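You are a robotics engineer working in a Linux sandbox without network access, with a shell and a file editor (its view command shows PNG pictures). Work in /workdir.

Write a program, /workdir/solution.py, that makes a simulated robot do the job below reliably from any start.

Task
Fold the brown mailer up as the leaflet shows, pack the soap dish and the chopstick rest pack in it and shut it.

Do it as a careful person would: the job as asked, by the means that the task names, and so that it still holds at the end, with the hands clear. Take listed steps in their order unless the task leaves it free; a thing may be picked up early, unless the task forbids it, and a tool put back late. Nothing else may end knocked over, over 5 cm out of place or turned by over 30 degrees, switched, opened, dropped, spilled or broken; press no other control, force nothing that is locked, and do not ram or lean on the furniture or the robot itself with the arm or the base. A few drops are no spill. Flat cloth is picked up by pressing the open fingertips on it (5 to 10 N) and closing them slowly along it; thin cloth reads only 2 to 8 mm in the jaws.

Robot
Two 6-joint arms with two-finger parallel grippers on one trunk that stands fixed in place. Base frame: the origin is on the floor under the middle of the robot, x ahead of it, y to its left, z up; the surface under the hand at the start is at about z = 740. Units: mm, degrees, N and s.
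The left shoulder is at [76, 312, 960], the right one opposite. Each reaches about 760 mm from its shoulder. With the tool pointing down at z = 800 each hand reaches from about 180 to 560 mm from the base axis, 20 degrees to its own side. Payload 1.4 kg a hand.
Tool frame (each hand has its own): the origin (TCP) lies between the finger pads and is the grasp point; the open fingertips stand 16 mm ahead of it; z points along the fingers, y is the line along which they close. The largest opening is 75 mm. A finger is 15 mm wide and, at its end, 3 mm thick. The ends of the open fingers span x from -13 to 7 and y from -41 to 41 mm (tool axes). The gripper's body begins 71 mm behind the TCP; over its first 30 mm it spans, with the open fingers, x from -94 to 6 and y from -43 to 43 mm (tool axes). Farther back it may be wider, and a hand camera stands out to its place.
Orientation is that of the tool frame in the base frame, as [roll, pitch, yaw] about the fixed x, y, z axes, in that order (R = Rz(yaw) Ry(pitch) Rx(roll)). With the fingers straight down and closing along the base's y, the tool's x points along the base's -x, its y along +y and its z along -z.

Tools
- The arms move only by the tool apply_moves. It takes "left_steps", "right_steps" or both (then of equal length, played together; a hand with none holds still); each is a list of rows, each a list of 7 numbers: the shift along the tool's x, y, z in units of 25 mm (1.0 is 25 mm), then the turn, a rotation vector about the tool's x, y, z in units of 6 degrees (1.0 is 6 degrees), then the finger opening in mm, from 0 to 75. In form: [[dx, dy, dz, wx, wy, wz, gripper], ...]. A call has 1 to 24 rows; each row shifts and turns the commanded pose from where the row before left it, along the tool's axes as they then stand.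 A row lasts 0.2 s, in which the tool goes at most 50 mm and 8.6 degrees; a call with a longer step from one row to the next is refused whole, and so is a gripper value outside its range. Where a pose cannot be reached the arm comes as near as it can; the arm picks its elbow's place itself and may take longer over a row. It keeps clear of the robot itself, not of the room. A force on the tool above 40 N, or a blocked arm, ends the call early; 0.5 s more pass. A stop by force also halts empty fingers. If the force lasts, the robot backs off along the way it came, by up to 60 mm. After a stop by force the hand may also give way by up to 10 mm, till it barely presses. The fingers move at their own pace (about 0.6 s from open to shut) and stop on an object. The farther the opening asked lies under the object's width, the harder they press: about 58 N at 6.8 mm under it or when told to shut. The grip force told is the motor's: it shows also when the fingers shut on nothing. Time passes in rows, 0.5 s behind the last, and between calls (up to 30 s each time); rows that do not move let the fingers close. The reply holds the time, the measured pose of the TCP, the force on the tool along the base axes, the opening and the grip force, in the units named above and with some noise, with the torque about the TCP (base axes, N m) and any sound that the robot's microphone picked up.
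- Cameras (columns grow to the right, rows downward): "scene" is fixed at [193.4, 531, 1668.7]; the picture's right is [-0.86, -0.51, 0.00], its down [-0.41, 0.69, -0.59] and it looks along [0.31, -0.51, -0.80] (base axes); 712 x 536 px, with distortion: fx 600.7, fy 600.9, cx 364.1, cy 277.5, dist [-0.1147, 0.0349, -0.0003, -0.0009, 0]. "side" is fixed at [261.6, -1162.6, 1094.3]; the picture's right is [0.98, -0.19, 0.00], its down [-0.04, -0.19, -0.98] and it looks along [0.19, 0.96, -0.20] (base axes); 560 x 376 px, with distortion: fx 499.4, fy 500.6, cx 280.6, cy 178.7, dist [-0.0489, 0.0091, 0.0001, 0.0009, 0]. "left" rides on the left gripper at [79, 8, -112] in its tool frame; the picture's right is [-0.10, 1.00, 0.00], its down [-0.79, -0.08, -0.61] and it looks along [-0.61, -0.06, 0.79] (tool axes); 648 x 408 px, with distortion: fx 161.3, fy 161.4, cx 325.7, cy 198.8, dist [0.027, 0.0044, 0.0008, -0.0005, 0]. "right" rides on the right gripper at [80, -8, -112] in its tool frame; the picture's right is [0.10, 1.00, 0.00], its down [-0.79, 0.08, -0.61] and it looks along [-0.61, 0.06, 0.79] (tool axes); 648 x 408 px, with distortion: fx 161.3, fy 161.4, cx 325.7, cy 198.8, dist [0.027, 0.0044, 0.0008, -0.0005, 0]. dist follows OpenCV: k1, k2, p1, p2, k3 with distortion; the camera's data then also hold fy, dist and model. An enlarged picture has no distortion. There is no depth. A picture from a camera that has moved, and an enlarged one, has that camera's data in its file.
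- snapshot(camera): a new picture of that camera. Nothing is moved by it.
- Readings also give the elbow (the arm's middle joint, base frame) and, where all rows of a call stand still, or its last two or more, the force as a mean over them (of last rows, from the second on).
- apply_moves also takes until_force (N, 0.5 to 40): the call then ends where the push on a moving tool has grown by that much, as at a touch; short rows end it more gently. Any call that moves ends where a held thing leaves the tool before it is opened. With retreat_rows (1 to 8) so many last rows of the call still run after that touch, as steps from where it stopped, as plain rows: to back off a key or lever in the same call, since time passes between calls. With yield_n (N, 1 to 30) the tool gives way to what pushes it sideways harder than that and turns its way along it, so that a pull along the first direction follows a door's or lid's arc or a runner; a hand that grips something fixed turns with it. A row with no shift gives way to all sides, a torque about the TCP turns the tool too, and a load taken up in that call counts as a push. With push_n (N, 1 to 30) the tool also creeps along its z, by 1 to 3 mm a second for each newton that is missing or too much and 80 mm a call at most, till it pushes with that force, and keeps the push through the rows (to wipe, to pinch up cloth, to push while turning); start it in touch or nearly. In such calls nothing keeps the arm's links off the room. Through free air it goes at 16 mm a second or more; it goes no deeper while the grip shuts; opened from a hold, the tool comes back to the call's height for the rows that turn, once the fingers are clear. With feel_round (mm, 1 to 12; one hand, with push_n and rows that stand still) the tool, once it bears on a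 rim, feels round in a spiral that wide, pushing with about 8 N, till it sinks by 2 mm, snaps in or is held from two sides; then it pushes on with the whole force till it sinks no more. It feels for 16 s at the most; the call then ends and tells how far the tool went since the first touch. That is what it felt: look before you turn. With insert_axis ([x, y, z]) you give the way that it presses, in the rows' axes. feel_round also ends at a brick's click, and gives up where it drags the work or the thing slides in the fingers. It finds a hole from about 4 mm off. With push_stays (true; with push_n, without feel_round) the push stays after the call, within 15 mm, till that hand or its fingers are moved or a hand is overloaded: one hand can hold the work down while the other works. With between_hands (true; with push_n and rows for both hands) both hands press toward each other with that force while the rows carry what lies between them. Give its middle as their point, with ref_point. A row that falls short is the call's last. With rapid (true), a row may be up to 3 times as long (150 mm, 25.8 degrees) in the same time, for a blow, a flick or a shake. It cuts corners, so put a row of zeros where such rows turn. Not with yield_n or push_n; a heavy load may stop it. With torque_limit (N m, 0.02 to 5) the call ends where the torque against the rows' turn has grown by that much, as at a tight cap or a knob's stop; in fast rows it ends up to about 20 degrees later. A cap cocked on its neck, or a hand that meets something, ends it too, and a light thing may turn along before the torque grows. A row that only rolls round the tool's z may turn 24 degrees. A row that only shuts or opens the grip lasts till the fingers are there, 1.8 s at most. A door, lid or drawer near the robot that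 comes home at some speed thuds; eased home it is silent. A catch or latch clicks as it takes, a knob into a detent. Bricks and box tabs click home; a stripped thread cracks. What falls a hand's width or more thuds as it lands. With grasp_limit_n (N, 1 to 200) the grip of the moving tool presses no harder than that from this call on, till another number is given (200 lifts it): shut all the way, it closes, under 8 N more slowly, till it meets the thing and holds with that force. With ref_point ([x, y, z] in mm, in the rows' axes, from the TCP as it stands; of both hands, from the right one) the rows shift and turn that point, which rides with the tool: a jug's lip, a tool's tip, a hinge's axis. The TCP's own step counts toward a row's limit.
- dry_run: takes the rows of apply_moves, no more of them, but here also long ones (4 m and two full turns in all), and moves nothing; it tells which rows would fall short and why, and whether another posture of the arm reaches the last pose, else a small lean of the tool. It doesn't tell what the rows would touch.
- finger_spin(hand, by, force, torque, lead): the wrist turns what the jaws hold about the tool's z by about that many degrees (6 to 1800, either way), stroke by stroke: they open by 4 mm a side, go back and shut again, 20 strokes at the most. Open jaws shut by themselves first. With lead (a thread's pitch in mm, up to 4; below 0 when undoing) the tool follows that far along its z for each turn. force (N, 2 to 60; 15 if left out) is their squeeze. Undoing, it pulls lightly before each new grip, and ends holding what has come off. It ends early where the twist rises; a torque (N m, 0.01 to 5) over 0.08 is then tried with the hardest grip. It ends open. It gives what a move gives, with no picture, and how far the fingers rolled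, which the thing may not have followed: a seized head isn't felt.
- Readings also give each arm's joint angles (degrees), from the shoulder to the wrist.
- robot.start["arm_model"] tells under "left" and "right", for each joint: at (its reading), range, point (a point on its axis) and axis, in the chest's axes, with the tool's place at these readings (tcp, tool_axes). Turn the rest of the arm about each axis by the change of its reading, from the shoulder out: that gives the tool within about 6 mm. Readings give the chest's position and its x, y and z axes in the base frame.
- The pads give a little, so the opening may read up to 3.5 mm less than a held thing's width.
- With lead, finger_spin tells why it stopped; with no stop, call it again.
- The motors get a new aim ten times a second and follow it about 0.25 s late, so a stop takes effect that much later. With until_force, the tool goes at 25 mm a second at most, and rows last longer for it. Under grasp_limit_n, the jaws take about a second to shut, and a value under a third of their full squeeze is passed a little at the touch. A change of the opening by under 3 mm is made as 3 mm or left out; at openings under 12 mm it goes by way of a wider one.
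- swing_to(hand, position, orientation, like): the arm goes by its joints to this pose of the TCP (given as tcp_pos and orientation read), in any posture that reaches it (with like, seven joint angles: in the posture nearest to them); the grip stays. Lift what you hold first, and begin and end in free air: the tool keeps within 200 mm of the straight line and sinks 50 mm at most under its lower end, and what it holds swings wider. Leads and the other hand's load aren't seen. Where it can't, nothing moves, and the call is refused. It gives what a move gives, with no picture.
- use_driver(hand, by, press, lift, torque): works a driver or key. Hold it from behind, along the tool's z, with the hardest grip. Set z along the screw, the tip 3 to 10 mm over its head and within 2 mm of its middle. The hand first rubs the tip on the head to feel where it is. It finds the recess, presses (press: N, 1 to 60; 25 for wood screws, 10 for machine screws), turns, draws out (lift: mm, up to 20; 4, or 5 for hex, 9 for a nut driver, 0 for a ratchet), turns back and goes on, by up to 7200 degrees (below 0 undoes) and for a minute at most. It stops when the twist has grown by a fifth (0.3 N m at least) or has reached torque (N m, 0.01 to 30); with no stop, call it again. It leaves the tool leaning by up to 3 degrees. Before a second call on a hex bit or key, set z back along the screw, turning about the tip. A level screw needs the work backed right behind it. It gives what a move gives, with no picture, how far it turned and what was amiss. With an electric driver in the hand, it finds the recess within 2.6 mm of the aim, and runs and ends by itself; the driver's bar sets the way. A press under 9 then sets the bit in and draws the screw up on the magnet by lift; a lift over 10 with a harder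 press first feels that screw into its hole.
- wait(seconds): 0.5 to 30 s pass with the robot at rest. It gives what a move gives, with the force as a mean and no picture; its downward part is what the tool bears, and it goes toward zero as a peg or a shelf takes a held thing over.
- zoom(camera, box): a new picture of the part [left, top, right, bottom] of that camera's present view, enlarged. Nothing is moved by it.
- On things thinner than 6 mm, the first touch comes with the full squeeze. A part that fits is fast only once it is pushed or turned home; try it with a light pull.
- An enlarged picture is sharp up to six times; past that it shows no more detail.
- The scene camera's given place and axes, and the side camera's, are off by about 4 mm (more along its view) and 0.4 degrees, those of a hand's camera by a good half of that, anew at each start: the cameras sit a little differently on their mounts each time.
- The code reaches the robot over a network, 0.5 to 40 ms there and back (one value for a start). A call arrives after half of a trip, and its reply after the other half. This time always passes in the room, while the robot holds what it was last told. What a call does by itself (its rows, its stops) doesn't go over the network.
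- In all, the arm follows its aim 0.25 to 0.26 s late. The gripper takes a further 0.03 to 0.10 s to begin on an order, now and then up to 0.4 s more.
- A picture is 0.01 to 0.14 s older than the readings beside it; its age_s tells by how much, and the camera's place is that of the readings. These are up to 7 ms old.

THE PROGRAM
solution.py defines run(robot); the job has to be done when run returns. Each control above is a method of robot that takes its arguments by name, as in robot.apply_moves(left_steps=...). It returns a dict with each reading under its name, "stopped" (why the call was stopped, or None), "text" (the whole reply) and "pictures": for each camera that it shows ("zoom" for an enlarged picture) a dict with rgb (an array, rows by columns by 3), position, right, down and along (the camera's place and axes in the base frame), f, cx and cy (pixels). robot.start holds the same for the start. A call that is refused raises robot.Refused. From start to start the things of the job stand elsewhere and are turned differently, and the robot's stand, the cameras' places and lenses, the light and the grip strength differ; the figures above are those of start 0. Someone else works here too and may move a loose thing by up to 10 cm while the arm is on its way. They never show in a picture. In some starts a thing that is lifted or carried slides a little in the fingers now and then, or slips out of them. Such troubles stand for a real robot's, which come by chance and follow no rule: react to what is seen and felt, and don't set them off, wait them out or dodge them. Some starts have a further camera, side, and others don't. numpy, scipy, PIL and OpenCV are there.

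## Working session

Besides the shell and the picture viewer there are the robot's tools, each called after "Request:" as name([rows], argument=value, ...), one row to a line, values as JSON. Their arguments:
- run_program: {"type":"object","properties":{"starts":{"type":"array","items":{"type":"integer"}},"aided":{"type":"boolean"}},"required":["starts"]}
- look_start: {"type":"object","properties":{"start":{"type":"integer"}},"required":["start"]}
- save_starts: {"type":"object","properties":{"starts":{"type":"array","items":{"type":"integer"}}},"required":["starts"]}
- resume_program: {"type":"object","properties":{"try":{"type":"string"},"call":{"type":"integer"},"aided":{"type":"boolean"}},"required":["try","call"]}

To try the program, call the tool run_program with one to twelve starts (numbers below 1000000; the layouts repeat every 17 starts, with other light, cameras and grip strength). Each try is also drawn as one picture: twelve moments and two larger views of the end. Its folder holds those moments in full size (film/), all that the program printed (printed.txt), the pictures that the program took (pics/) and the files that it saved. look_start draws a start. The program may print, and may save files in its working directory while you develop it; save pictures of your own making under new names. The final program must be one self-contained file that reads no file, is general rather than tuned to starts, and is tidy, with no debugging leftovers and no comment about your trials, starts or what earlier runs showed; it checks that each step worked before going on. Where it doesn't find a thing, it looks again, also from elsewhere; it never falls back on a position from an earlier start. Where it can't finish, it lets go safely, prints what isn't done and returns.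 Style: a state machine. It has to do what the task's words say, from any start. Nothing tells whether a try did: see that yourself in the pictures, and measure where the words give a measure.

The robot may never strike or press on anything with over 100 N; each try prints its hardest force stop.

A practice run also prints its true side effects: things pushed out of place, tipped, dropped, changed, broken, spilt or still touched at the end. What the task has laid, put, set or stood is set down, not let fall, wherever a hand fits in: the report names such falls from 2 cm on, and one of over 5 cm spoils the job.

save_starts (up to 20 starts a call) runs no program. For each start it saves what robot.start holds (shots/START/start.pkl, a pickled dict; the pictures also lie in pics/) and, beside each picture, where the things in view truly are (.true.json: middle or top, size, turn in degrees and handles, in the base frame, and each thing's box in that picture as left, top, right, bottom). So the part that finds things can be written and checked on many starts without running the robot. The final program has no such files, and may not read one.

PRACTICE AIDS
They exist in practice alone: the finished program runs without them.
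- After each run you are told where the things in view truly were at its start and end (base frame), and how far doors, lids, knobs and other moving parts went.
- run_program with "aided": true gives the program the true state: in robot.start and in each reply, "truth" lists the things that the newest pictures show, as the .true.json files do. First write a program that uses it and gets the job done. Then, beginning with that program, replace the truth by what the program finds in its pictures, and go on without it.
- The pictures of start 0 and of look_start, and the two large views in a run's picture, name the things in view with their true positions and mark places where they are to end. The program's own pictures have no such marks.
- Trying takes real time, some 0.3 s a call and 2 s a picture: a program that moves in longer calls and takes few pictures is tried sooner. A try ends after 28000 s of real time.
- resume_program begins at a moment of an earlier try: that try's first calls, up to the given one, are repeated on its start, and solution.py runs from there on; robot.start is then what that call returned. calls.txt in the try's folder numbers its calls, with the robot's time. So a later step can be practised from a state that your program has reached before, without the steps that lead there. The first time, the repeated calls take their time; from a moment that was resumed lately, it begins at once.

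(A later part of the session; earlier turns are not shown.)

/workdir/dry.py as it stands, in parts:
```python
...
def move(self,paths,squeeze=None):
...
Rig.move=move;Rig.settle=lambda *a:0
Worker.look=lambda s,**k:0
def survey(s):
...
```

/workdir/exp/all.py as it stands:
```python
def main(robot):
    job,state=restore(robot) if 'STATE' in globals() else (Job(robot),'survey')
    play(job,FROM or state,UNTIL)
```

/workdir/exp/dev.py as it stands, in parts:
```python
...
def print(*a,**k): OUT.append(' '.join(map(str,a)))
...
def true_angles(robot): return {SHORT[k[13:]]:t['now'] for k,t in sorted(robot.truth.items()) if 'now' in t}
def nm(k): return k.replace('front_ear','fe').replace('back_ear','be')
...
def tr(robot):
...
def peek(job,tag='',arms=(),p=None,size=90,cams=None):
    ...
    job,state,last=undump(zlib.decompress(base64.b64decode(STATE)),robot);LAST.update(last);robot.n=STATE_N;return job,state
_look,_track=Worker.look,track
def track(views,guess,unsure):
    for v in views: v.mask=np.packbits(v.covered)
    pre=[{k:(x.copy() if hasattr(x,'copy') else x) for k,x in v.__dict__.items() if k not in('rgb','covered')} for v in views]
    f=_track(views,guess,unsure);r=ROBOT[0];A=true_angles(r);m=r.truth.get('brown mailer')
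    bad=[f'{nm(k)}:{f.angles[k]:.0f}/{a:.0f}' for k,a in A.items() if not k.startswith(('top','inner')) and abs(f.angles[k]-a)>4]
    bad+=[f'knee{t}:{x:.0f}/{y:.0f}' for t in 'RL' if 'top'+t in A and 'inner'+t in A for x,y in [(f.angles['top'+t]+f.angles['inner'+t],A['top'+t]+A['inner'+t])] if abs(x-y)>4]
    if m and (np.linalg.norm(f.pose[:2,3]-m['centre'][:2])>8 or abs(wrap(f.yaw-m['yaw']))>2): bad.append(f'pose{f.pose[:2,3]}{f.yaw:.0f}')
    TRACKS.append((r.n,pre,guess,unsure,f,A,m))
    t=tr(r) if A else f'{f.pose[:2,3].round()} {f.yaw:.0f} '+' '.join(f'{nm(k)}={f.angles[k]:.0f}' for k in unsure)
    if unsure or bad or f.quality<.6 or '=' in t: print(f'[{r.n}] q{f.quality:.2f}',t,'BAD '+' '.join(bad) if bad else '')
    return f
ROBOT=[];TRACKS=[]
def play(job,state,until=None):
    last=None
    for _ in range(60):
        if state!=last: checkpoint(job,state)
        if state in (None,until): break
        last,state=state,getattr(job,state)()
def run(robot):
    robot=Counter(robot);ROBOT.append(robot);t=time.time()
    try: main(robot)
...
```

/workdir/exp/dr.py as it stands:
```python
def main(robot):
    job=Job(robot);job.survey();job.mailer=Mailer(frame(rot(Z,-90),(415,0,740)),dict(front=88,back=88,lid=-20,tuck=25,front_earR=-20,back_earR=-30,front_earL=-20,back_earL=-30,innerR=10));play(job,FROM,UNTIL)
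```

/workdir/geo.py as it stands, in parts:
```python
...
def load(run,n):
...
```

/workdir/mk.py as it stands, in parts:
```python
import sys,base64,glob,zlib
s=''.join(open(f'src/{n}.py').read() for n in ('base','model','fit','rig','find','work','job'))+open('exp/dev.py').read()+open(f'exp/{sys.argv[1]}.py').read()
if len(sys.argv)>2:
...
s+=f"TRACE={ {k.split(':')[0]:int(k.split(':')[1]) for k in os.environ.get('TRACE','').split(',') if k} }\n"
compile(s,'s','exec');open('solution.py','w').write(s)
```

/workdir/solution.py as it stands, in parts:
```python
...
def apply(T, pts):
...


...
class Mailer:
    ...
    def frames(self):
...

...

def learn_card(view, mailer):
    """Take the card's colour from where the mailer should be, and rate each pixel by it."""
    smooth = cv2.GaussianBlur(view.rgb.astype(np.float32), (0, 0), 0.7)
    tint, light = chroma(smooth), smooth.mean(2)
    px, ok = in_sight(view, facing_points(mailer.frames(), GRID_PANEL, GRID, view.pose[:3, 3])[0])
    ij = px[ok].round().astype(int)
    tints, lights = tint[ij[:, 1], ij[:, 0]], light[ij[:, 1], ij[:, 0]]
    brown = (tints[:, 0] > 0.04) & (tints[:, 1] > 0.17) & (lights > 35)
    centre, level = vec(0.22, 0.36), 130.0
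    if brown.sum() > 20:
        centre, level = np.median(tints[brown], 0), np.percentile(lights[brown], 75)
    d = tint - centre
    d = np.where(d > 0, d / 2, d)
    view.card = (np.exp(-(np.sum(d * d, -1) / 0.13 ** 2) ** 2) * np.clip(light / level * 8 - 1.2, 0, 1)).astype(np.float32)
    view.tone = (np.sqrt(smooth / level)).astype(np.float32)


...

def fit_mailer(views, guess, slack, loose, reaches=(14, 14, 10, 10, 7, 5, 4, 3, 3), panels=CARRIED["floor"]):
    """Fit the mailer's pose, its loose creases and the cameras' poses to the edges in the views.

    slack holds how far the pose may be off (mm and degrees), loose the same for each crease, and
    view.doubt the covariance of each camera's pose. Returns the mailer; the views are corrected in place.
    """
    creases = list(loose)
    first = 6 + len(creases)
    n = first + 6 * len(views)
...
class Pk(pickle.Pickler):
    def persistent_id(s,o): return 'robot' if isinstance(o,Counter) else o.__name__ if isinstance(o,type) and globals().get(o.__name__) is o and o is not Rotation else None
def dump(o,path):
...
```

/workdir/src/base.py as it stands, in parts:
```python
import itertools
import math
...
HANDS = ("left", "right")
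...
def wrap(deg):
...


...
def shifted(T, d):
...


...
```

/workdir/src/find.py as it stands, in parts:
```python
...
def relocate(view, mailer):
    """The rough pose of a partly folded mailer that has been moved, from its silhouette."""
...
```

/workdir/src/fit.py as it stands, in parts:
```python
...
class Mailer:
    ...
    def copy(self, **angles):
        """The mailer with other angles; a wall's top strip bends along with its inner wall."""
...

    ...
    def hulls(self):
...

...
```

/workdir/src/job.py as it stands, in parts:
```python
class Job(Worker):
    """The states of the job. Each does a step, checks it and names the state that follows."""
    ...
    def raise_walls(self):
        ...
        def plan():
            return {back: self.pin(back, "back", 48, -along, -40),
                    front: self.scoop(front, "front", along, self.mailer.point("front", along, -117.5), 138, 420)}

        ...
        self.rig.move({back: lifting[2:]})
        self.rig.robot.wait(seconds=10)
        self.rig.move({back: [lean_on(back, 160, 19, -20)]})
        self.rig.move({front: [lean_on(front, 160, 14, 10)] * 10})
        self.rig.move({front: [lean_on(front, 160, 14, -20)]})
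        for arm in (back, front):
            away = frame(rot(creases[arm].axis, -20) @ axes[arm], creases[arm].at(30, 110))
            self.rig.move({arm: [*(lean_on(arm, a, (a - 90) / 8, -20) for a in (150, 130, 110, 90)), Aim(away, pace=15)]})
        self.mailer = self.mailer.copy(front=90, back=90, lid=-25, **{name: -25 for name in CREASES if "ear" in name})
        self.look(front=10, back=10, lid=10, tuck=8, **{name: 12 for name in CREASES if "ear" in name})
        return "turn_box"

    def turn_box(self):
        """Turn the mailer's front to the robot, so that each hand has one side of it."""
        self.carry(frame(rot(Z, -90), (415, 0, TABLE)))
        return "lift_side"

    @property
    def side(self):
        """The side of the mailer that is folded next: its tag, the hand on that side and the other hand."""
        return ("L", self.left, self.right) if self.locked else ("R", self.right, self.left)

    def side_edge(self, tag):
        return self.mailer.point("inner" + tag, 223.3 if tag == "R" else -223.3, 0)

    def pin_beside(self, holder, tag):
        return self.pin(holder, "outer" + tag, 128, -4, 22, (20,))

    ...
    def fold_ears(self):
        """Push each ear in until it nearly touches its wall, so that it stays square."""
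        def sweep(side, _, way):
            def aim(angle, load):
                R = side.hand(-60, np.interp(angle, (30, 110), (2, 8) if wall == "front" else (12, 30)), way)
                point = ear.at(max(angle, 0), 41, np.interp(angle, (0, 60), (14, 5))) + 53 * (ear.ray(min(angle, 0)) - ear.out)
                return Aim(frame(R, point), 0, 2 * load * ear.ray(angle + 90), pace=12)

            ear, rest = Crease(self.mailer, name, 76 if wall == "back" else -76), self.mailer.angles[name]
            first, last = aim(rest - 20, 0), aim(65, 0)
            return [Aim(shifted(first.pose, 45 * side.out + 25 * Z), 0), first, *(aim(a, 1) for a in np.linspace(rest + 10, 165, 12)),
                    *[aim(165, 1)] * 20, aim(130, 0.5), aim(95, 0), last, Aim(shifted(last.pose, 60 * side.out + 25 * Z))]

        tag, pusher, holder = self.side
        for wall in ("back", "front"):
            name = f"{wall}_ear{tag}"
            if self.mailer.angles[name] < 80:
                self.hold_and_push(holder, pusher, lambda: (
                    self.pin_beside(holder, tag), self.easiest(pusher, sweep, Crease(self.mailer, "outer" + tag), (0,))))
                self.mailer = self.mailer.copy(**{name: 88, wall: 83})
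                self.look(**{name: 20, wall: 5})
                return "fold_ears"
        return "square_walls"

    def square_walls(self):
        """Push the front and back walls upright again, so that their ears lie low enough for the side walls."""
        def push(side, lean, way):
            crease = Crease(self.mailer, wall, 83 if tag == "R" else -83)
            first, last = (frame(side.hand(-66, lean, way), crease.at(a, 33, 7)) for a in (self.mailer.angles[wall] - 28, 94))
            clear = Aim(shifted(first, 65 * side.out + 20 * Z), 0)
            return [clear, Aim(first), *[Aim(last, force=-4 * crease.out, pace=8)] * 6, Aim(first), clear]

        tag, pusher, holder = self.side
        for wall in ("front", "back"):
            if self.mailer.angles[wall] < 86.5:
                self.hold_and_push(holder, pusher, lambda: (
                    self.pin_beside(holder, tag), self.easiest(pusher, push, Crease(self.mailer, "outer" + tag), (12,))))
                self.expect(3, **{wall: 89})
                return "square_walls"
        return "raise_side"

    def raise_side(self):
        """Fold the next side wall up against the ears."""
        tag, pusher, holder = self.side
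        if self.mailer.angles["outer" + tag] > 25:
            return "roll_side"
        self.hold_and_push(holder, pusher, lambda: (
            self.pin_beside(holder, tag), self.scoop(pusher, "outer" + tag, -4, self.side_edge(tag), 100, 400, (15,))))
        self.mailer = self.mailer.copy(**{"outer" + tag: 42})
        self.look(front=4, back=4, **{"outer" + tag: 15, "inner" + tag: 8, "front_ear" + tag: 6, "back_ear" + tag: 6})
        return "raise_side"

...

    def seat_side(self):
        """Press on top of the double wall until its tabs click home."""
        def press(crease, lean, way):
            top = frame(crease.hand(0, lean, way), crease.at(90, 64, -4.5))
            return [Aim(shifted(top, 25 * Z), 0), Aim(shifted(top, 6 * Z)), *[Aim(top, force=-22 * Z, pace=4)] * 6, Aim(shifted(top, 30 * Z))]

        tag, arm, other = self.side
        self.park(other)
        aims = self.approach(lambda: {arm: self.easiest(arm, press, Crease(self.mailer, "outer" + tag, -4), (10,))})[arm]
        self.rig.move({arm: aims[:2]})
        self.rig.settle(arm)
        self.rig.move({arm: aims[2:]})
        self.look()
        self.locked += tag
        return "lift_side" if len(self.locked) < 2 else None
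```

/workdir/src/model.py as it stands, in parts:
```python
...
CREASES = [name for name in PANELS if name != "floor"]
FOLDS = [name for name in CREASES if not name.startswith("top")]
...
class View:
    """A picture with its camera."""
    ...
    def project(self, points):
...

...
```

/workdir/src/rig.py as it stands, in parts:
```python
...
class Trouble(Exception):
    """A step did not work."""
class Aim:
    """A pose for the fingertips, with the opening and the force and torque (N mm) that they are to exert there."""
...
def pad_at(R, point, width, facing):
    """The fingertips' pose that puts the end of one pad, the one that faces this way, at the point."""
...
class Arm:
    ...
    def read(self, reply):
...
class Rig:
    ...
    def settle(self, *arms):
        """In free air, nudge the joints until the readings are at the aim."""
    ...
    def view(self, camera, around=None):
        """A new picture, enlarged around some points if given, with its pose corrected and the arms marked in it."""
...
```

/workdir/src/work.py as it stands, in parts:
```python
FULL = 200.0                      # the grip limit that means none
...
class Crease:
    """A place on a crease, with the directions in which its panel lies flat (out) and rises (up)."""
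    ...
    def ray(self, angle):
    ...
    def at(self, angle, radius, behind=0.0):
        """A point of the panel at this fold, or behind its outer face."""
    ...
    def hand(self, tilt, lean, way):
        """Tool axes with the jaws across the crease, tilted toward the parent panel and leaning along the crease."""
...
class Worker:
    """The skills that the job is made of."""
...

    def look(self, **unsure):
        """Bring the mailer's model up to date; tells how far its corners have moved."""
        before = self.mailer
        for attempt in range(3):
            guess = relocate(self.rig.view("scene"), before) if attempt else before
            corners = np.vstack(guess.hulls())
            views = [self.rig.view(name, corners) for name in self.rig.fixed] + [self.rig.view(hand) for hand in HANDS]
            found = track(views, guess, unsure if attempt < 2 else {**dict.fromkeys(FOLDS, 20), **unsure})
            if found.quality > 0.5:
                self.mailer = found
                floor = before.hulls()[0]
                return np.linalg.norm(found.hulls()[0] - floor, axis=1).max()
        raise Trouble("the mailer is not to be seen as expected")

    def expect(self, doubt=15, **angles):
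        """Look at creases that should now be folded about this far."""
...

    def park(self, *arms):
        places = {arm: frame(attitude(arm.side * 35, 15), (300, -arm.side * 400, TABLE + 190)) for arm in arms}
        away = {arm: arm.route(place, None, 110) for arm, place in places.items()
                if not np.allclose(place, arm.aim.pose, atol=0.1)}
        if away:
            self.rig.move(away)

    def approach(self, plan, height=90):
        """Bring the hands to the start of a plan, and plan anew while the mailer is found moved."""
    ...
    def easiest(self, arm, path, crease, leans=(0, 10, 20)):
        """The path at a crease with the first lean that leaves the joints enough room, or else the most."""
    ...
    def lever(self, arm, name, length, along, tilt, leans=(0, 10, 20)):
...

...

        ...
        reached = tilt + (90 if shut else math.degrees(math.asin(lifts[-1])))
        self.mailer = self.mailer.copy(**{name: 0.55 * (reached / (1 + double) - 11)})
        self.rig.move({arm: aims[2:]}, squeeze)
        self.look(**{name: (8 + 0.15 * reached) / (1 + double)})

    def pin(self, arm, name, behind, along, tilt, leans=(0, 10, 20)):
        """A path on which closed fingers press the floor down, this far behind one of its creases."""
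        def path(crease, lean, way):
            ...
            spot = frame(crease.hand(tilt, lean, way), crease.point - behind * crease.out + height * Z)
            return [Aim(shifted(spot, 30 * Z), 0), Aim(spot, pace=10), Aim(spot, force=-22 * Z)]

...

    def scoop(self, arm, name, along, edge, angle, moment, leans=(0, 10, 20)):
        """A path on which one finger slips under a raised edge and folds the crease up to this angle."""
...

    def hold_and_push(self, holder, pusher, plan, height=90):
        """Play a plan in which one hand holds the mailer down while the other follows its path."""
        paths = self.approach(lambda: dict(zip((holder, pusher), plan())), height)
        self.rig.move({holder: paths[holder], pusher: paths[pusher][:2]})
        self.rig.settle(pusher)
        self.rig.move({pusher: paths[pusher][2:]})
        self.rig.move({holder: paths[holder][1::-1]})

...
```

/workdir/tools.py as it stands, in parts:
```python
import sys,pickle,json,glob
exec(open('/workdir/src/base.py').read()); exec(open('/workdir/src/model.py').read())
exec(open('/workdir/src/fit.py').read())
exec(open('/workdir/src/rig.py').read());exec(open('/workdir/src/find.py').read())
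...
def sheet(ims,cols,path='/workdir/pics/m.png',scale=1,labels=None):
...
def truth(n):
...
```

```bash
cd /workdir
python3 - <<'EOF'
s=open('src/work.py').read()
a=s.index('    def look(self');b=s.index('    def park(self')
s=s[:a]+'''    def look(self, *outcomes, **unsure):
        """Bring the mailer's model up to date; tells how far its corners have moved.

        Each outcome names the angles that some creases may have now; the one that fits the pictures best is kept.
        """
        before = self.mailer
        for attempt in range(3):
            guesses = [before.copy(**angles) for angles in outcomes or [{}]]
            if attempt:
                guesses = [relocate(self.rig.view("scene"), guess) for guess in guesses]
            if attempt == 2:
                unsure = {**dict.fromkeys(FOLDS, 20), **unsure}
            corners = np.vstack([hull for guess in guesses for hull in guess.hulls()])
            views = [self.rig.view(name, corners) for name in self.rig.fixed] + [self.rig.view(hand) for hand in HANDS]
            found = max((track(copy.deepcopy(views), guess, unsure) for guess in guesses), key=lambda fit: fit.quality)
            if found.quality > 0.5:
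                self.mailer = found
                return np.linalg.norm(found.hulls()[0] - before.hulls()[0], axis=1).max()
        raise Trouble("the mailer is not to be seen as expected")

'''+s[b:]
s=s.replace('''        self.mailer = self.mailer.copy(**{name: 0.55 * (reached / (1 + double) - 11)})
        self.rig.move({arm: aims[2:]}, squeeze)
        self.look(**{name: (8 + 0.15 * reached) / (1 + double)})''','''        self.rig.move({arm: aims[2:]}, squeeze)
        self.look({name: 0.55 * (reached / (1 + double) - 11)}, **{name: (8 + 0.15 * reached) / (1 + double)})''')
s=s.replace('''    def hold_and_push(self, holder, pusher, plan, height=90):
        """Play a plan in which one hand holds the mailer down while the other follows its path."""
        paths = self.approach(lambda: dict(zip((holder, pusher), plan())), height)
        self.rig.move({holder: paths[holder], pusher: paths[pusher][:2]})
        self.rig.settle(pusher)
        self.rig.move({pusher: paths[pusher][2:]})
''','''    def hold_and_push(self, holder, pusher, plan, finish=None):
        """Play a plan in which one hand holds the mailer down while the other follows its path."""
        paths = self.approach(lambda: dict(zip((holder, pusher), plan())))
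        self.rig.move({holder: paths[holder], pusher: paths[pusher][:2]})
        self.rig.settle(pusher)
        self.rig.move({pusher: paths[pusher][2:]})
        if finish:
            finish()
''')
open('src/work.py','w').write(s)
s=open('src/base.py').read().replace('import itertools','import copy\nimport itertools');open('src/base.py','w').write(s)
s=open('src/job.py').read()
s=s.replace('''        self.mailer = self.mailer.copy(front=90, back=90, lid=-25, **{name: -25 for name in CREASES if "ear" in name})
        self.look(front=10, back=10, lid=10, tuck=8, **{name: 12 for name in CREASES if "ear" in name})''','''        ears = [name for name in CREASES if "ear" in name]
        self.look(dict(front=90, back=90, lid=-25, **dict.fromkeys(ears, -25)),
                  front=10, back=10, lid=10, tuck=8, **dict.fromkeys(ears, 12))''')
s=s.replace('''                self.mailer = self.mailer.copy(**{name: 88, wall: 83})
                self.look(**{name: 20, wall: 5})''','''                self.look({name: 93, wall: 83}, **{name: 20, wall: 5})''')
s=s.replace('self.expect(3, **{wall: 89})','self.look({wall: 89}, **{wall: 4})')
a=s.index('    def raise_side(self):');b=s.index('    def seat_side(self):')
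s=s[:a]+'''    def look_at_side(self, *outcomes):
        """Look at the side wall; each outcome tells the angles that its foot and its knee may have."""
        tag = self.side[0]
        self.look(*({"outer" + tag: outer, "inner" + tag: knee / 2} for outer, knee in outcomes), front=4, back=4,
                  **{"outer" + tag: 7, "inner" + tag: 7, "front_ear" + tag: 5, "back_ear" + tag: 5})

    def raise_side(self):
        """Fold the side wall up against the ears, and bend its knee."""
        tag, pusher, holder = self.side
        outer, knee = self.mailer.angles["outer" + tag], self.mailer.knee(tag)
        if outer < 25:
            self.hold_and_push(holder, pusher, lambda: (
                self.pin_beside(holder, tag), self.scoop(pusher, "outer" + tag, -4, self.side_edge(tag), 100, 400, (15,))))
            self.look_at_side((42, knee), (outer, knee))
        elif knee < 45:
            self.hold_and_push(holder, pusher, lambda: (self.pin_beside(holder, tag), self.roll(pusher, tag, False)))
            self.look_at_side((48, 62), (outer, knee))
        else:
            return "roll_side"
        return "raise_side"

    def roll(self, arm, tag, home):
        """A path on which one finger bends a side wall's knee; to roll it home, the jaws then go down over the wall."""
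        def path(crease, lean, way):
            def aim(outer, knee, radius, force, behind=0.0):
                angle = outer + knee
                point = (crease.at(outer, 60) + 6.7 * crease.ray(outer + min(0.65 * knee, 90)) + radius * crease.ray(angle)
                         - (behind + np.interp(angle, (150, 190), (4.5, 1.5))) * crease.ray(angle + 90))
                R = crease.hand(np.interp(angle, (100, 190), (-25, 0) if home else (-55, -25)), lean, way)
                return Aim(pad_at(R, point, 38 * home, crease.out), 38 * home, -force * Z - min(force, 1) * crease.out, pace=7)

            outer, knee = self.mailer.angles["outer" + tag], self.mailer.knee(tag)
            radius = 8 if home else 20
            first = aim(outer, knee, radius, 0, 18)
            aims = [Aim(shifted(first.pose, 30 * crease.out), first.grip), first,
                    *(aim(a, knee, radius, 1) for a in np.linspace(outer, 90, 6))]
            if home:
                return [*aims, *[aim(90, max(knee, 110), 8, 16)] * 5, aim(90, 140, 14, 10), aim(90, 148, 30, 5),
                        *[aim(90, 152, 59, 2)] * 3]
            return [*aims, *(aim(92, k, 20, k / 20) for k in np.linspace(knee, 115, 24)), aim(90, 85, 20, 2),
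                    aim(65, 70, 20, 0), aim(40, 55, 20, 0, 20)]

        return self.easiest(arm, path, Crease(self.mailer, "outer" + tag, -4), (22,))

    def roll_side(self):
        """Roll the inner wall over the ears, and squeeze its foot until the tabs stand over the slots."""
        def squeeze():
            wide = pusher.aim
            shut = shifted(wide.pose, (wide.grip - 12) / 2 * Crease(self.mailer, "outer" + tag).out)
            peek(self,'wide',[pusher],None,150,['scene',pusher.hand])
            for _ in range(4):
                self.rig.move({pusher: [Aim(shut, 0)] * 6})
                peek(self,'sq',[pusher],None,150,['scene',pusher.hand])
                if pusher.width < 10:
                    break
                self.rig.move({pusher: [Aim(shut, pusher.width + 4)] * 2})
            self.rig.move({pusher: [*[Aim(shut, 26)] * 4, Aim(shifted(shut, -85 * shut[:3, 2]), pace=15)]})

        tag, pusher, holder = self.side
        self.hold_and_push(holder, pusher, lambda: (self.pin_beside(holder, tag), self.roll(pusher, tag, True)), squeeze)
        self.look_at_side((90, 180), (50, 102))
        return "seat_side" if self.mailer.knee(tag) > 160 else "square_walls"

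'''+s[b:]
open('src/job.py','w').write(s)
s=open('src/fit.py').read()
s=s.replace('''    @property
    def yaw(self):''','''    def knee(self, tag):
        """How far a side's inner wall is folded from its outer wall."""
        return self.angles["top" + tag] + self.angles["inner" + tag]

    @property
    def yaw(self):''');open('src/fit.py','w').write(s)
s=open('exp/dev.py').read()
a=s.index('_look,_track=');b=s.index('ROBOT=[]')
s=s[:a]+'''_look,_track=Worker.look,track
QS=[]
def track(views,guess,unsure):
    for v in views: v.mask=np.packbits(v.covered)
    pre=[{k:(x.copy() if hasattr(x,'copy') else x) for k,x in v.__dict__.items() if k not in('rgb','covered')} for v in views]
    f=_track(views,guess,unsure);r=ROBOT[0];QS.append(f'{f.quality:.2f}'[1:])
    TRACKS.append((r.n,pre,guess,unsure,f,true_angles(r),r.truth.get('brown mailer')))
    return f
BAD=['']
def look(s,*o,**unsure):
    QS.clear();out=_look(s,*o,**unsure);f=s.mailer;r=ROBOT[0];A=true_angles(r);m=r.truth.get('brown mailer')
    bad=[f'{nm(k)}:{f.angles[k]:.0f}/{a:.0f}' for k,a in A.items() if not k.startswith(('top','inner')) and abs(f.angles[k]-a)>4]
    bad+=[f'knee{t}:{x:.0f}/{y:.0f}' for t in 'RL' if 'top'+t in A and 'inner'+t in A for x,y in [(f.knee(t),A['top'+t]+A['inner'+t])] if abs(x-y)>6]
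    if m and (np.linalg.norm(f.pose[:2,3]-m['centre'][:2])>8 or abs(wrap(f.yaw-m['yaw']))>2): bad.append(f'pose{f.pose[:2,3]}{f.yaw:.0f}')
    t=tr(r) if A else f'{f.pose[:2,3].round()} {f.yaw:.0f} '+' '.join(f'{nm(k)}={f.angles[k]:.0f}' for k in unsure)
    key=[b.split(':')[0][:4] for b in bad]
    if unsure or (bad and key!=BAD[0]) or f.quality<.6 or '=' in t: print(f'[{r.n}] q{"".join(QS)}',t,'BAD '+' '.join(bad) if bad else '')
    BAD[0]=key
    return out
Worker.look=look
'''+s[b:]
s=s.replace("    for _ in range(60):\n        if state!=last","    for _ in range(STEPS):\n        if state!=last")
open('exp/dev.py','w').write(s)
s=open('mk.py').read().replace("compile(s","s+=f\"STEPS={os.environ.get('STEPS',90)}\\n\"\ncompile(s");open('mk.py','w').write(s)
EOF
sed -i 's/front_earR=-20,back_earR=-30/front_earR=98,back_earR=98,outerR=42/' exp/dr.py
python3 - <<'EOF'
s=open('/workdir/dry.py').read()
s=s.replace("Worker.look=lambda s,**k:0","def look(s,*o,**k):\n    if o: s.mailer=s.mailer.copy(**o[0])\n    return 0\nWorker.look=look")
open('/workdir/dry.py','w').write(s)
EOF
FROM=raise_side UNTIL=lift_side python3 mk.py dr && python3 dry.py; STEPS=8 FROM=raise_side UNTIL=lift_side TRACE=seat_side:4 python3 mk.py all 042 399
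```

```text
dry done 51 s
```

Request:
resume_program(try="042_start12", call=399, aided=true)

```text
start 12: the program ran to its end; ended at 453 s after 72 calls; force stops 0; side effects: none; picture: runs/048_start12/film.png
truly, at the start (base frame, mm): brown mailer middle [384.0, -7.0, 741.0], turned -128.0 degrees; soap dish middle [530.0, 313.0, 749.0], turned 112.0 degrees; brown mailer inside top [387.0, -9.0, 743.0], turned -128.0 degrees; chopstick rest pack middle [433.0, -319.0, 748.0], turned 134.0 degrees; brown mailer right back ear middle [379.0, -155.0, 741.0], turned to 0.0 degrees (shut 90.0, open 0.0); brown mailer right outer wall middle [306.0, -109.0, 741.0], turned to -0.0 degrees (shut 90.0, open 0.0); brown mailer right wall top middle [285.0, -135.0, 741.0], turned to 0.0 degrees (shut 90.0, open 0.0); brown mailer right inner wall middle [265.0, -161.0, 741.0], turned to 0.0 degrees (shut 90.0, open 0.0); brown mailer right lid wing middle [456.0, -200.0, 741.0], turned to 0.0 degrees (shut 90.0, open 0.0); brown mailer back wall middle [453.0, -60.0, 741.0], turned to -0.0 degrees (shut 90.0, open 0.0); brown mailer right front ear middle [242.0, -50.0, 741.0], turned to -0.0 degrees (shut 90.0, open 0.0); brown mailer lid middle [521.0, -113.0, 741.0], turned to -0.0 degrees (shut 90.0, open 0.0); brown mailer front wall middle [315.0, 46.0, 741.0], turned to 0.0 degrees (shut 90.0, open 0.0); brown mailer tuck flap middle [587.0, -163.0, 741.0], turned to -0.0 degrees (shut 90.0, open 0.0); brown mailer left back ear middle [526.0, 36.0, 741.0], turned to 0.0 degrees (shut 90.0, open 0.0); brown mailer left lid wing middle [589.0, -27.0, 741.0], turned to 0.0 degrees (shut 90.0, open 0.0)
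truly, at the end (base frame, mm): brown mailer middle [417.0, -4.0, 741.0], turned -92.0 degrees; soap dish middle [381.0, 459.0, 749.0], turned 180.0 degrees; brown mailer inside top [421.0, -4.0, 743.0], turned -92.0 degrees; chopstick rest pack middle [380.0, -464.0, 748.0], turned 180.0 degrees; brown mailer right wall top middle [413.0, -99.0, 803.0], turned to 69.9 degrees (shut 90.0, open 0.0); brown mailer right inner wall middle [413.0, -95.0, 774.0], turned to 107.3 degrees (shut 90.0, open 0.0); brown mailer right outer wall middle [413.0, -102.0, 772.0], turned to 89.7 degrees (shut 90.0, open 0.0); brown mailer right lid wing middle [488.0, -116.0, 855.0], turned to -1.4 degrees (shut 90.0, open 0.0); brown mailer right front ear middle [381.0, -98.0, 770.0], turned to 89.5 degrees (shut 90.0, open 0.0); brown mailer right back ear middle [445.0, -100.0, 770.0], turned to 89.5 degrees (shut 90.0, open 0.0); brown mailer lid middle [492.0, -7.0, 854.0], turned to -19.8 degrees (shut 90.0, open 0.0); brown mailer front wall middle [360.0, -2.0, 771.0], turned to 89.9 degrees (shut 90.0, open 0.0); brown mailer back wall middle [474.0, -6.0, 772.0], turned to 90.9 degrees (shut 90.0, open 0.0); brown mailer tuck flap middle [509.0, -8.0, 934.0], turned to 20.7 degrees (shut 90.0, open 0.0); brown mailer left lid wing middle [497.0, 102.0, 855.0], turned to -1.3 degrees (shut 90.0, open 0.0); brown mailer left front ear middle [357.0, 118.0, 770.0], turned to -17.6 degrees (shut 90.0, open 0.0)
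truly, parts that move: brown mailer right back ear turns from 90 (shut) to 0 (open) degrees: 0 at the start, 0 to 99.3 on the way, 89.5 at the end; brown mailer right outer wall turns from 90 (shut) to 0 (open) degrees: -0 at the start, -0 to 90.7 on the way, 89.7 at the end; brown mailer right wall top turns from 90 (shut) to 0 (open) degrees: 0 at the start, 0 to 98.6 on the way, 69.9 at the end; brown mailer right inner wall turns from 90 (shut) to 0 (open) degrees: 0 at the start, 0 to 111.2 on the way, 107.3 at the end; brown mailer right lid wing turns from 90 (shut) to 0 (open) degrees: 0 at the start, -1.4 to 0 on the way, -1.4 at the end; brown mailer back wall turns from 90 (shut) to 0 (open) degrees: -0 at the start, -0 to 91.3 on the way, 90.9 at the end; brown mailer right front ear turns from 90 (shut) to 0 (open) degrees: -0 at the start, -0 to 100.1 on the way, 89.5 at the end; brown mailer lid turns from 90 (shut) to 0 (open) degrees: -0 at the start, -19.8 to -0 on the way, -19.8 at the end
real 86 == lift_side cp471 t453
```

```bash
cd /workdir && ./p
```

```text
runs/048_start12
== raise_side cp399 t0
[404] q.89 box 417,-2,-92 outerR=42
[415] q.91.90 box 417,-3,-92 feR=97 outerR=49 topR=45
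== roll_side cp415 t410
[428] wide r e[-1.4 1.5 -0.2] F[-2. -2. 2.] w38 box 417,-4,-92 beR=94 feR=93 innerR=52 outerR=90 topR=98
[431] sq r e[-0.4 -1. -1. ] F[2. -0. 1.] w9 box 417,-4,-92 beR=90 feR=90 innerR=111 topR=69
[437] q.79.76 box 417,-4,-92 innerR=108 BAD beR:101/90 feR:85/90 outerR:94/90 kneeR:188/177
== seat_side cp437 t434
[443] q.77 box 417,-4,-92 BAD beR:101/90 feR:85/90 kneeR:188/177
 455 e[-4 -2 -3]F[1 0 22]w0 topR=70
== lift_side cp471 t453
```

```bash
cd /workdir
python3 - <<'EOF'
s=open('src/job.py').read()
s=s.replace('''            self.rig.move({pusher: [*[Aim(shut, 26)] * 4,''','''            self.trial(pusher,shut)
            self.rig.move({pusher: [*[Aim(shut, 26)] * 4,''')
open('src/job.py','w').write(s)
EOF
cat > exp/x4.py <<'EOF'
def trial(self,a,shut):
    mv=self.rig.move
    def pk(t):
        peek(self,t,[a],None,150,['scene',a.hand,self.side[2].hand]);A=true_angles(self.rig.robot);print('    ',[A.get(k+self.side[0]) for k in('outer','top','inner')],a.width,self.rig.robot.log[-4][3].get(a.hand+'_grasp_force'))
    for g,f in ((14,0),(14,14),(7,0),(7,8),(4,0),(4,8)):
        mv({a:[Aim(shut,0,-f*Z)]*10},g);pk(f'g{g}f{f}')
    mv({a:[Aim(shut,0)]},FULL)
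Job.trial=trial
EOF
cat exp/all.py >> exp/x4.py; STEPS=2 UNTIL=lift_side python3 mk.py x4 048 415
```

```text
(no output)
```

Request:
resume_program(try="048_start12", call=415, aided=true)

```text
start 12: the program ran to its end; ended at 453 s after 47 calls; force stops 0; side effects: none; picture: runs/049_start12/film.png
truly, at the start (base frame, mm): brown mailer middle [384.0, -7.0, 741.0], turned -128.0 degrees; soap dish middle [530.0, 313.0, 749.0], turned 112.0 degrees; brown mailer inside top [387.0, -9.0, 743.0], turned -128.0 degrees; chopstick rest pack middle [433.0, -319.0, 748.0], turned 134.0 degrees; brown mailer right back ear middle [379.0, -155.0, 741.0], turned to 0.0 degrees (shut 90.0, open 0.0); brown mailer right outer wall middle [306.0, -109.0, 741.0], turned to -0.0 degrees (shut 90.0, open 0.0); brown mailer right wall top middle [285.0, -135.0, 741.0], turned to 0.0 degrees (shut 90.0, open 0.0); brown mailer right inner wall middle [265.0, -161.0, 741.0], turned to 0.0 degrees (shut 90.0, open 0.0); brown mailer right lid wing middle [456.0, -200.0, 741.0], turned to 0.0 degrees (shut 90.0, open 0.0); brown mailer back wall middle [453.0, -60.0, 741.0], turned to -0.0 degrees (shut 90.0, open 0.0); brown mailer right front ear middle [242.0, -50.0, 741.0], turned to -0.0 degrees (shut 90.0, open 0.0); brown mailer lid middle [521.0, -113.0, 741.0], turned to -0.0 degrees (shut 90.0, open 0.0); brown mailer front wall middle [315.0, 46.0, 741.0], turned to 0.0 degrees (shut 90.0, open 0.0); brown mailer tuck flap middle [587.0, -163.0, 741.0], turned to -0.0 degrees (shut 90.0, open 0.0); brown mailer left back ear middle [526.0, 36.0, 741.0], turned to 0.0 degrees (shut 90.0, open 0.0); brown mailer left lid wing middle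 [589.0, -27.0, 741.0], turned to 0.0 degrees (shut 90.0, open 0.0)
truly, at the end (base frame, mm): brown mailer middle [417.0, -4.0, 741.0], turned -92.0 degrees; soap dish middle [381.0, 459.0, 749.0], turned 180.0 degrees; brown mailer inside top [421.0, -4.0, 743.0], turned -92.0 degrees; chopstick rest pack middle [380.0, -464.0, 748.0], turned 180.0 degrees; brown mailer right inner wall middle [413.0, -108.0, 801.0], turned to 63.5 degrees (shut 90.0, open 0.0); brown mailer front wall middle [360.0, -1.0, 771.0], turned to 89.9 degrees (shut 90.0, open 0.0); brown mailer right front ear middle [381.0, -97.0, 770.0], turned to 89.6 degrees (shut 90.0, open 0.0); brown mailer back wall middle [474.0, -6.0, 772.0], turned to 90.9 degrees (shut 90.0, open 0.0); brown mailer right wall top middle [412.0, -138.0, 792.0], turned to 53.8 degrees (shut 90.0, open 0.0); brown mailer right outer wall middle [412.0, -121.0, 765.0], turned to 51.5 degrees (shut 90.0, open 0.0); brown mailer left front ear middle [357.0, 118.0, 770.0], turned to -17.6 degrees (shut 90.0, open 0.0); brown mailer right back ear middle [445.0, -100.0, 770.0], turned to 89.3 degrees (shut 90.0, open 0.0); brown mailer left outer wall middle [423.0, 125.0, 742.0], turned to 0.1 degrees (shut 90.0, open 0.0); brown mailer lid middle [492.0, -7.0, 854.0], turned to -19.8 degrees (shut 90.0, open 0.0); brown mailer left back ear middle [492.0, 110.0, 770.0], turned to -31.6 degrees (shut 90.0, open 0.0); brown mailer right lid wing middle [488.0, -116.0, 855.0], turned to -1.4 degrees (shut 90.0, open 0.0)
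truly, parts that move: brown mailer right back ear turns from 90 (shut) to 0 (open) degrees: 0 at the start, 0 to 99.3 on the way, 89.3 at the end; brown mailer right outer wall turns from 90 (shut) to 0 (open) degrees: -0 at the start, -0 to 90.7 on the way, 51.5 at the end; brown mailer right wall top turns from 90 (shut) to 0 (open) degrees: 0 at the start, 0 to 98.8 on the way, 53.8 at the end; brown mailer right inner wall turns from 90 (shut) to 0 (open) degrees: 0 at the start, 0 to 111.3 on the way, 63.5 at the end; brown mailer right lid wing turns from 90 (shut) to 0 (open) degrees: 0 at the start, -1.4 to 0 on the way, -1.4 at the end; brown mailer back wall turns from 90 (shut) to 0 (open) degrees: -0 at the start, -0 to 91.3 on the way, 90.9 at the end; brown mailer right front ear turns from 90 (shut) to 0 (open) degrees: -0 at the start, -0 to 100.1 on the way, 89.6 at the end; brown mailer lid turns from 90 (shut) to 0 (open) degrees: -0 at the start, -19.8 to -0 on the way, -19.8 at the end
real 75 == square_walls cp462 t452
```

```bash
cd /workdir && ./p
```

```text
runs/049_start12
== roll_side cp415 t0
[428] wide r e[-1.1 1.7 0. ] F[-2. -2. 3.] w38 box 417,-4,-92 beR=94 feR=93 innerR=52 outerR=90 topR=98
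[431] sq r e[-0.2 -0.7 0.6] F[0. 0. 2.] w9 box 417,-3,-92 beR=90 feR=90 innerR=111 topR=69
[435] g14f0 r e[-0.2 -0.7 0.6] F[0. 0. 2.] w9 box 417,-3,-92
 [90.1, 68.8, 111.2] 8.6 33.3
[439] g14f14 r e[-1.8 -0.3 -1. ] F[0. 0. 14.] w9 box 417,-4,-92
 [90.0, 68.9, 111.2] 8.6 32.7
[443] g7f0 r e[-0.5 -0.1 0.5] F[-1. -1. 2.] w9 box 417,-4,-92
 [90.0, 68.9, 111.1] 8.6 33.4
[447] g7f8 r e[-1.2 -0.7 -0.5] F[0. 0. 7.] w9 box 417,-4,-92
 [90.0, 69.0, 111.1] 8.6 33.2
[451] g4f0 r e[-0.4 -0.6 0.5] F[1. -1. 3.] w9 box 417,-4,-92
 [90.0, 69.0, 111.1] 8.6 33.3
[455] g4f8 r e[-1. -1. -0.5] F[1. 0. 7.] w9 box 417,-4,-92
 [90.0, 69.0, 111.0] 8.6 33.8
[462] q.76.89 box 417,-4,-92 innerR=64 outerR=52 topR=54
== square_walls cp462 t452
```

```bash
cd /workdir; ls runs/048*/pics/*.png | tail -5; python3 - <<'EOF'
from tools import *
import glob,json
fs=sorted(glob.glob('runs/048*/pics/*.png'))[-4:]
ims=[]
for f in fs:
    j=json.load(open(f[:-4]+'.json'));j['rgb']=cv2.imread(f)[...,::-1];j.setdefault('f',j.get('fx'))
    v=View(j);p=v.project(np.array([413,-92,755.]));s=max(int(np.linalg.norm(v.project(np.array([413+70,-92,755.]))-p)),30)
    if 0<p[0]<v.size[0] and 0<p[1]<v.size[1]: ims.append(cv2.resize(cv2.getRectSubPix(v.rgb,(2*s,int(1.5*s)),tuple(map(float,p))),(640,480),interpolation=cv2.INTER_CUBIC))
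sheet(ims[:2],2)
EOF
```

```text
runs/048_start12/pics/514_zoom.png
runs/048_start12/pics/515_zoom.png
runs/048_start12/pics/516_zoom.png
runs/048_start12/pics/517_left.png
runs/048_start12/pics/518_right.png
```

View /workdir/pics/m.png

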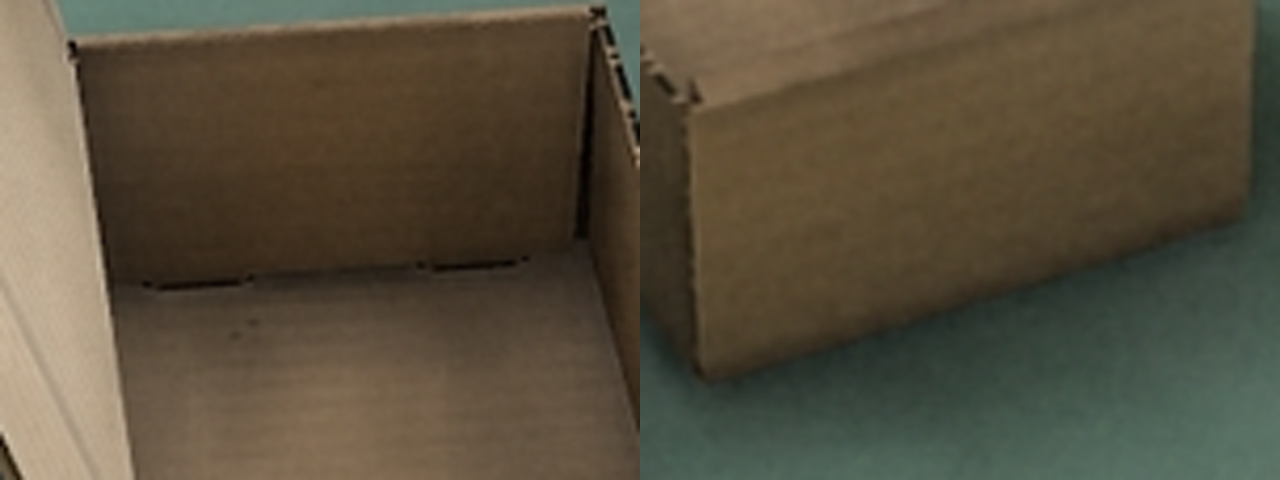

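```bash
cd /workdir && python3 - <<'EOF'
from tools import *
import glob,json,pickle
L=pickle.load(open('runs/048_start12/log.pkl','rb'))
T={}
for n,name,kw,r in L[-4:]:
    for t in r.get('truth') or []: T[t['name']]=t
for k in ('brown mailer','brown mailer right outer wall','brown mailer right wall top','brown mailer right inner wall'): print({a:b for a,b in T[k].items() if a not in('box','name')})
G={'__name__':'x'};exec(open('solution.py').read(),G)
tr=G['undump'](open('runs/048_start12/tracks.pkl','rb').read())[-1]
views=[]
for d,f in zip(tr[1],sorted(glob.glob('runs/048*/pics/*.png'))[-4:]):
    v=object.__new__(G['View']);v.__dict__.update(d);v.rgb=np.ascontiguousarray(cv2.imread(f)[...,::-1]);v.covered=np.unpackbits(v.mask)[:v.rgb[...,0].size].reshape(v.rgb.shape[:2])>0;views.append(v)
m=G['Mailer'](tr[4].pose,{**tr[4].angles,**tr[5]})
for v in views: G['learn_card'](v,m)
m=G['fit_mailer'](views,m,[5,5,.3,.2,.2,2],{},(7,5,4,3,3));print(m.quality)
v=views[0];F=m.frames();N=G['NAMES'];p=v.project(apply(F[0],(92,30,5)));S=12;W,H=90,50
im=cv2.resize(cv2.getRectSubPix(v.rgb,(W,H),tuple(map(float,p))),None,fx=S,fy=S,interpolation=cv2.INTER_CUBIC);im=np.clip(im*1.9,0,255).astype(np.uint8)
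def dr(P,c): cv2.polylines(im,[((v.project(P)-p+(W/2,H/2))*S).astype(np.int32)],True,c,1)
for s in G['SLOTS']: dr(apply(F[0],[(*q,2.8) for q in s]),(0,255,0))
dr(apply(F[N.index('innerR')],[(*q,0) for q in G['PANELS']['innerR'][3]]),(255,0,0))
sheet([im],1)
EOF
```

```text
{'centre': [417.0, -4.0, 741.0], 'size': [196.0, 115.0, 3.0], 'yaw': -92.0, 'tilt': 0, 'foot_top_z': [740.0, 743.0]}
{'centre': [413.0, -102.0, 772.0], 'moves': 'turns', 'axis': [-1.0, 0.04, 0.0], 'pivot': [413.0, -102.0, 741.0], 'now': 89.7, 'shut_open': [90.0, 0.0]}
{'centre': [413.0, -99.0, 803.0], 'moves': 'turns', 'axis': [-1.0, 0.04, 0.0], 'pivot': [413.0, -102.0, 802.0], 'now': 69.9, 'shut_open': [90.0, 0.0]}
{'centre': [413.0, -95.0, 774.0], 'handles': [[413.0, -93.0, 753.0]], 'moves': 'turns', 'axis': [-1.0, 0.04, 0.0], 'pivot': [413.0, -96.0, 804.0], 'now': 107.3, 'shut_open': [90.0, 0.0]}
0.8734149406365398
```

View /workdir/pics/m.png

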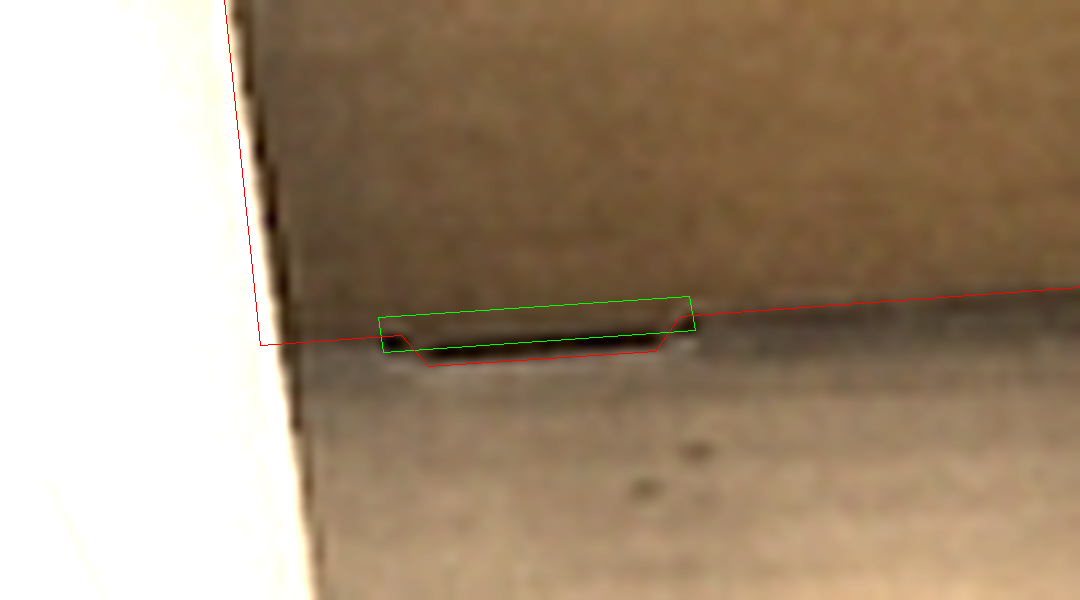

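```bash
cd /workdir && python3 - <<'EOF'
s=open('exp/x4.py').read()
a=s.index('    for g,f in');b=s.index('Job.trial')
s=s[:a]+'''    for w,n in ((9,3),(9,10),(0,3),(10,3),(10,10),(0,3),(11,3),(11,10)):
        mv({a:[Aim(shut,w,-3*Z)]*n});pk(f'w{w}')
'''+s[b:]
s=s.replace("peek(self,t,[a],None,150,['scene',a.hand,self.side[2].hand]);A=","[self.rig.view(c) for c in HANDS];A=").replace("print('    ',","print(t,")
open('exp/x4.py','w').write(s)
EOF
STEPS=2 UNTIL=square_walls TRACE=seat_side:4 python3 mk.py x4 048 415
```

```text
(no output)
```

Request:
resume_program(try="048_start12", call=415, aided=true)

```text
start 12: the program ran to its end; ended at 427 s after 14 calls; force stops 1, the hardest at 40 N; side effects: post box is still touched; post box right side is still touched; post box right inner is still touched; picture: runs/050_start12/film.png
truly, at the start (base frame, mm): brown mailer middle [384.0, -7.0, 741.0], turned -128.0 degrees; soap dish middle [530.0, 313.0, 749.0], turned 112.0 degrees; brown mailer inside top [387.0, -9.0, 743.0], turned -128.0 degrees; chopstick rest pack middle [433.0, -319.0, 748.0], turned 134.0 degrees; brown mailer right back ear middle [379.0, -155.0, 741.0], turned to 0.0 degrees (shut 90.0, open 0.0); brown mailer right outer wall middle [306.0, -109.0, 741.0], turned to -0.0 degrees (shut 90.0, open 0.0); brown mailer right wall top middle [285.0, -135.0, 741.0], turned to 0.0 degrees (shut 90.0, open 0.0); brown mailer right inner wall middle [265.0, -161.0, 741.0], turned to 0.0 degrees (shut 90.0, open 0.0); brown mailer right lid wing middle [456.0, -200.0, 741.0], turned to 0.0 degrees (shut 90.0, open 0.0); brown mailer back wall middle [453.0, -60.0, 741.0], turned to -0.0 degrees (shut 90.0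, open 0.0); brown mailer right front ear middle [242.0, -50.0, 741.0], turned to -0.0 degrees (shut 90.0, open 0.0); brown mailer lid middle [521.0, -113.0, 741.0], turned to -0.0 degrees (shut 90.0, open 0.0); brown mailer front wall middle [315.0, 46.0, 741.0], turned to 0.0 degrees (shut 90.0, open 0.0); brown mailer tuck flap middle [587.0, -163.0, 741.0], turned to -0.0 degrees (shut 90.0, open 0.0); brown mailer left back ear middle [526.0, 36.0, 741.0], turned to 0.0 degrees (shut 90.0, open 0.0); brown mailer left lid wing middle [589.0, -27.0, 741.0], turned to 0.0 degrees (shut 90.0, open 0.0)
truly, at the end (base frame, mm): brown mailer middle [418.0, -3.0, 742.0], turned -92.0 degrees; soap dish middle [381.0, 459.0, 749.0], turned 180.0 degrees; chopstick rest pack middle [380.0, -464.0, 748.0], turned 180.0 degrees; brown mailer right outer wall middle [414.0, -101.0, 772.0], turned to 90.0 degrees (shut 90.0, open 0.0); brown mailer right inner wall middle [414.0, -95.0, 774.0], turned to 110.8 degrees (shut 90.0, open 0.0); brown mailer right front ear middle [382.0, -97.0, 770.0], turned to 89.6 degrees (shut 90.0, open 0.0); brown mailer right wall top middle [414.0, -98.0, 803.0], turned to 69.3 degrees (shut 90.0, open 0.0); brown mailer right back ear middle [446.0, -99.0, 770.0], turned to 89.6 degrees (shut 90.0, open 0.0); brown mailer front wall middle [360.0, -1.0, 771.0], turned to 89.8 degrees (shut 90.0, open 0.0); brown mailer back wall middle [475.0, -5.0, 772.0], turned to 90.8 degrees (shut 90.0, open 0.0); brown mailer left outer wall middle [423.0, 125.0, 742.0], turned to 0.5 degrees (shut 90.0, open 0.0); brown mailer left front ear middle [358.0, 119.0, 770.0], turned to -17.6 degrees (shut 90.0, open 0.0); brown mailer left back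 ear middle [493.0, 111.0, 770.0], turned to -31.6 degrees (shut 90.0, open 0.0); brown mailer right lid wing middle [489.0, -115.0, 855.0], turned to -1.4 degrees (shut 90.0, open 0.0); brown mailer left wall top middle [425.0, 159.0, 742.0], turned to -0.0 degrees (shut 90.0, open 0.0); brown mailer lid middle [493.0, -6.0, 854.0], turned to -19.8 degrees (shut 90.0, open 0.0)
truly, parts that move: brown mailer right back ear turns from 90 (shut) to 0 (open) degrees: 0 at the start, 0 to 98.7 on the way, 89.6 at the end; brown mailer right outer wall turns from 90 (shut) to 0 (open) degrees: -0 at the start, -0 to 90.4 on the way, 90 at the end; brown mailer right wall top turns from 90 (shut) to 0 (open) degrees: 0 at the start, 0 to 98.7 on the way, 69.3 at the end; brown mailer right inner wall turns from 90 (shut) to 0 (open) degrees: 0 at the start, 0 to 110.8 on the way, 110.8 at the end; brown mailer right lid wing turns from 90 (shut) to 0 (open) degrees: 0 at the start, -1.4 to 0 on the way, -1.4 at the end; brown mailer back wall turns from 90 (shut) to 0 (open) degrees: -0 at the start, -0 to 91 on the way, 90.8 at the end; brown mailer right front ear turns from 90 (shut) to 0 (open) degrees: -0 at the start, -0 to 97.1 on the way, 89.6 at the end; brown mailer lid turns from 90 (shut) to 0 (open) degrees: -0 at the start, -19.8 to -0 on the way, -19.8 at the end
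real 24 EXC Trouble('stopped in row 4 (left hand): the force on the tool passed its limit at 40 N (the readi
```

```bash
cd /workdir && ./p
```

```text
runs/050_start12
== roll_side cp415 t0
[428] wide r e[-2.1 1.6 -0. ] F[-2. -1. 3.] w38 box 417,-4,-92 beR=94 feR=93 innerR=52 outerR=90 topR=98
 ! 429 stopped in row 4 (left hand): the force on the tool passed its limit at 40 N (the readings are from after the stop); the commanded pose is now the mea
EXC Trouble('stopped in row 4 (left hand): the force on the tool passed its limit at 40 N (the readings are from after the stop); the commanded pose is no [('play', 1540), ('roll_side', 1443), ('hold_and_push', 1171), ('squeeze', 1434), ('move', 719), ('send2', 1559), ('send', 1550), ('send', 709)]
```

```bash
cd /workdir && sed -i 's/def pin(self, arm, name, behind, along, tilt, leans/def pin(self, arm, name, behind, along, tilt, force, leans/; s/Aim(spot, force=-22 \* Z)/Aim(spot, force=-force * Z)/' src/work.py && sed -i 's/128, -4, 22, (20,))/128, -4, 22, 11, (20,))/; s/"back", 48, -along, -40)/"back", 48, -along, -40, 22)/' src/job.py && STEPS=2 UNTIL=square_walls TRACE=seat_side:4 python3 mk.py x4 048 415
```

```text
(no output)
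```

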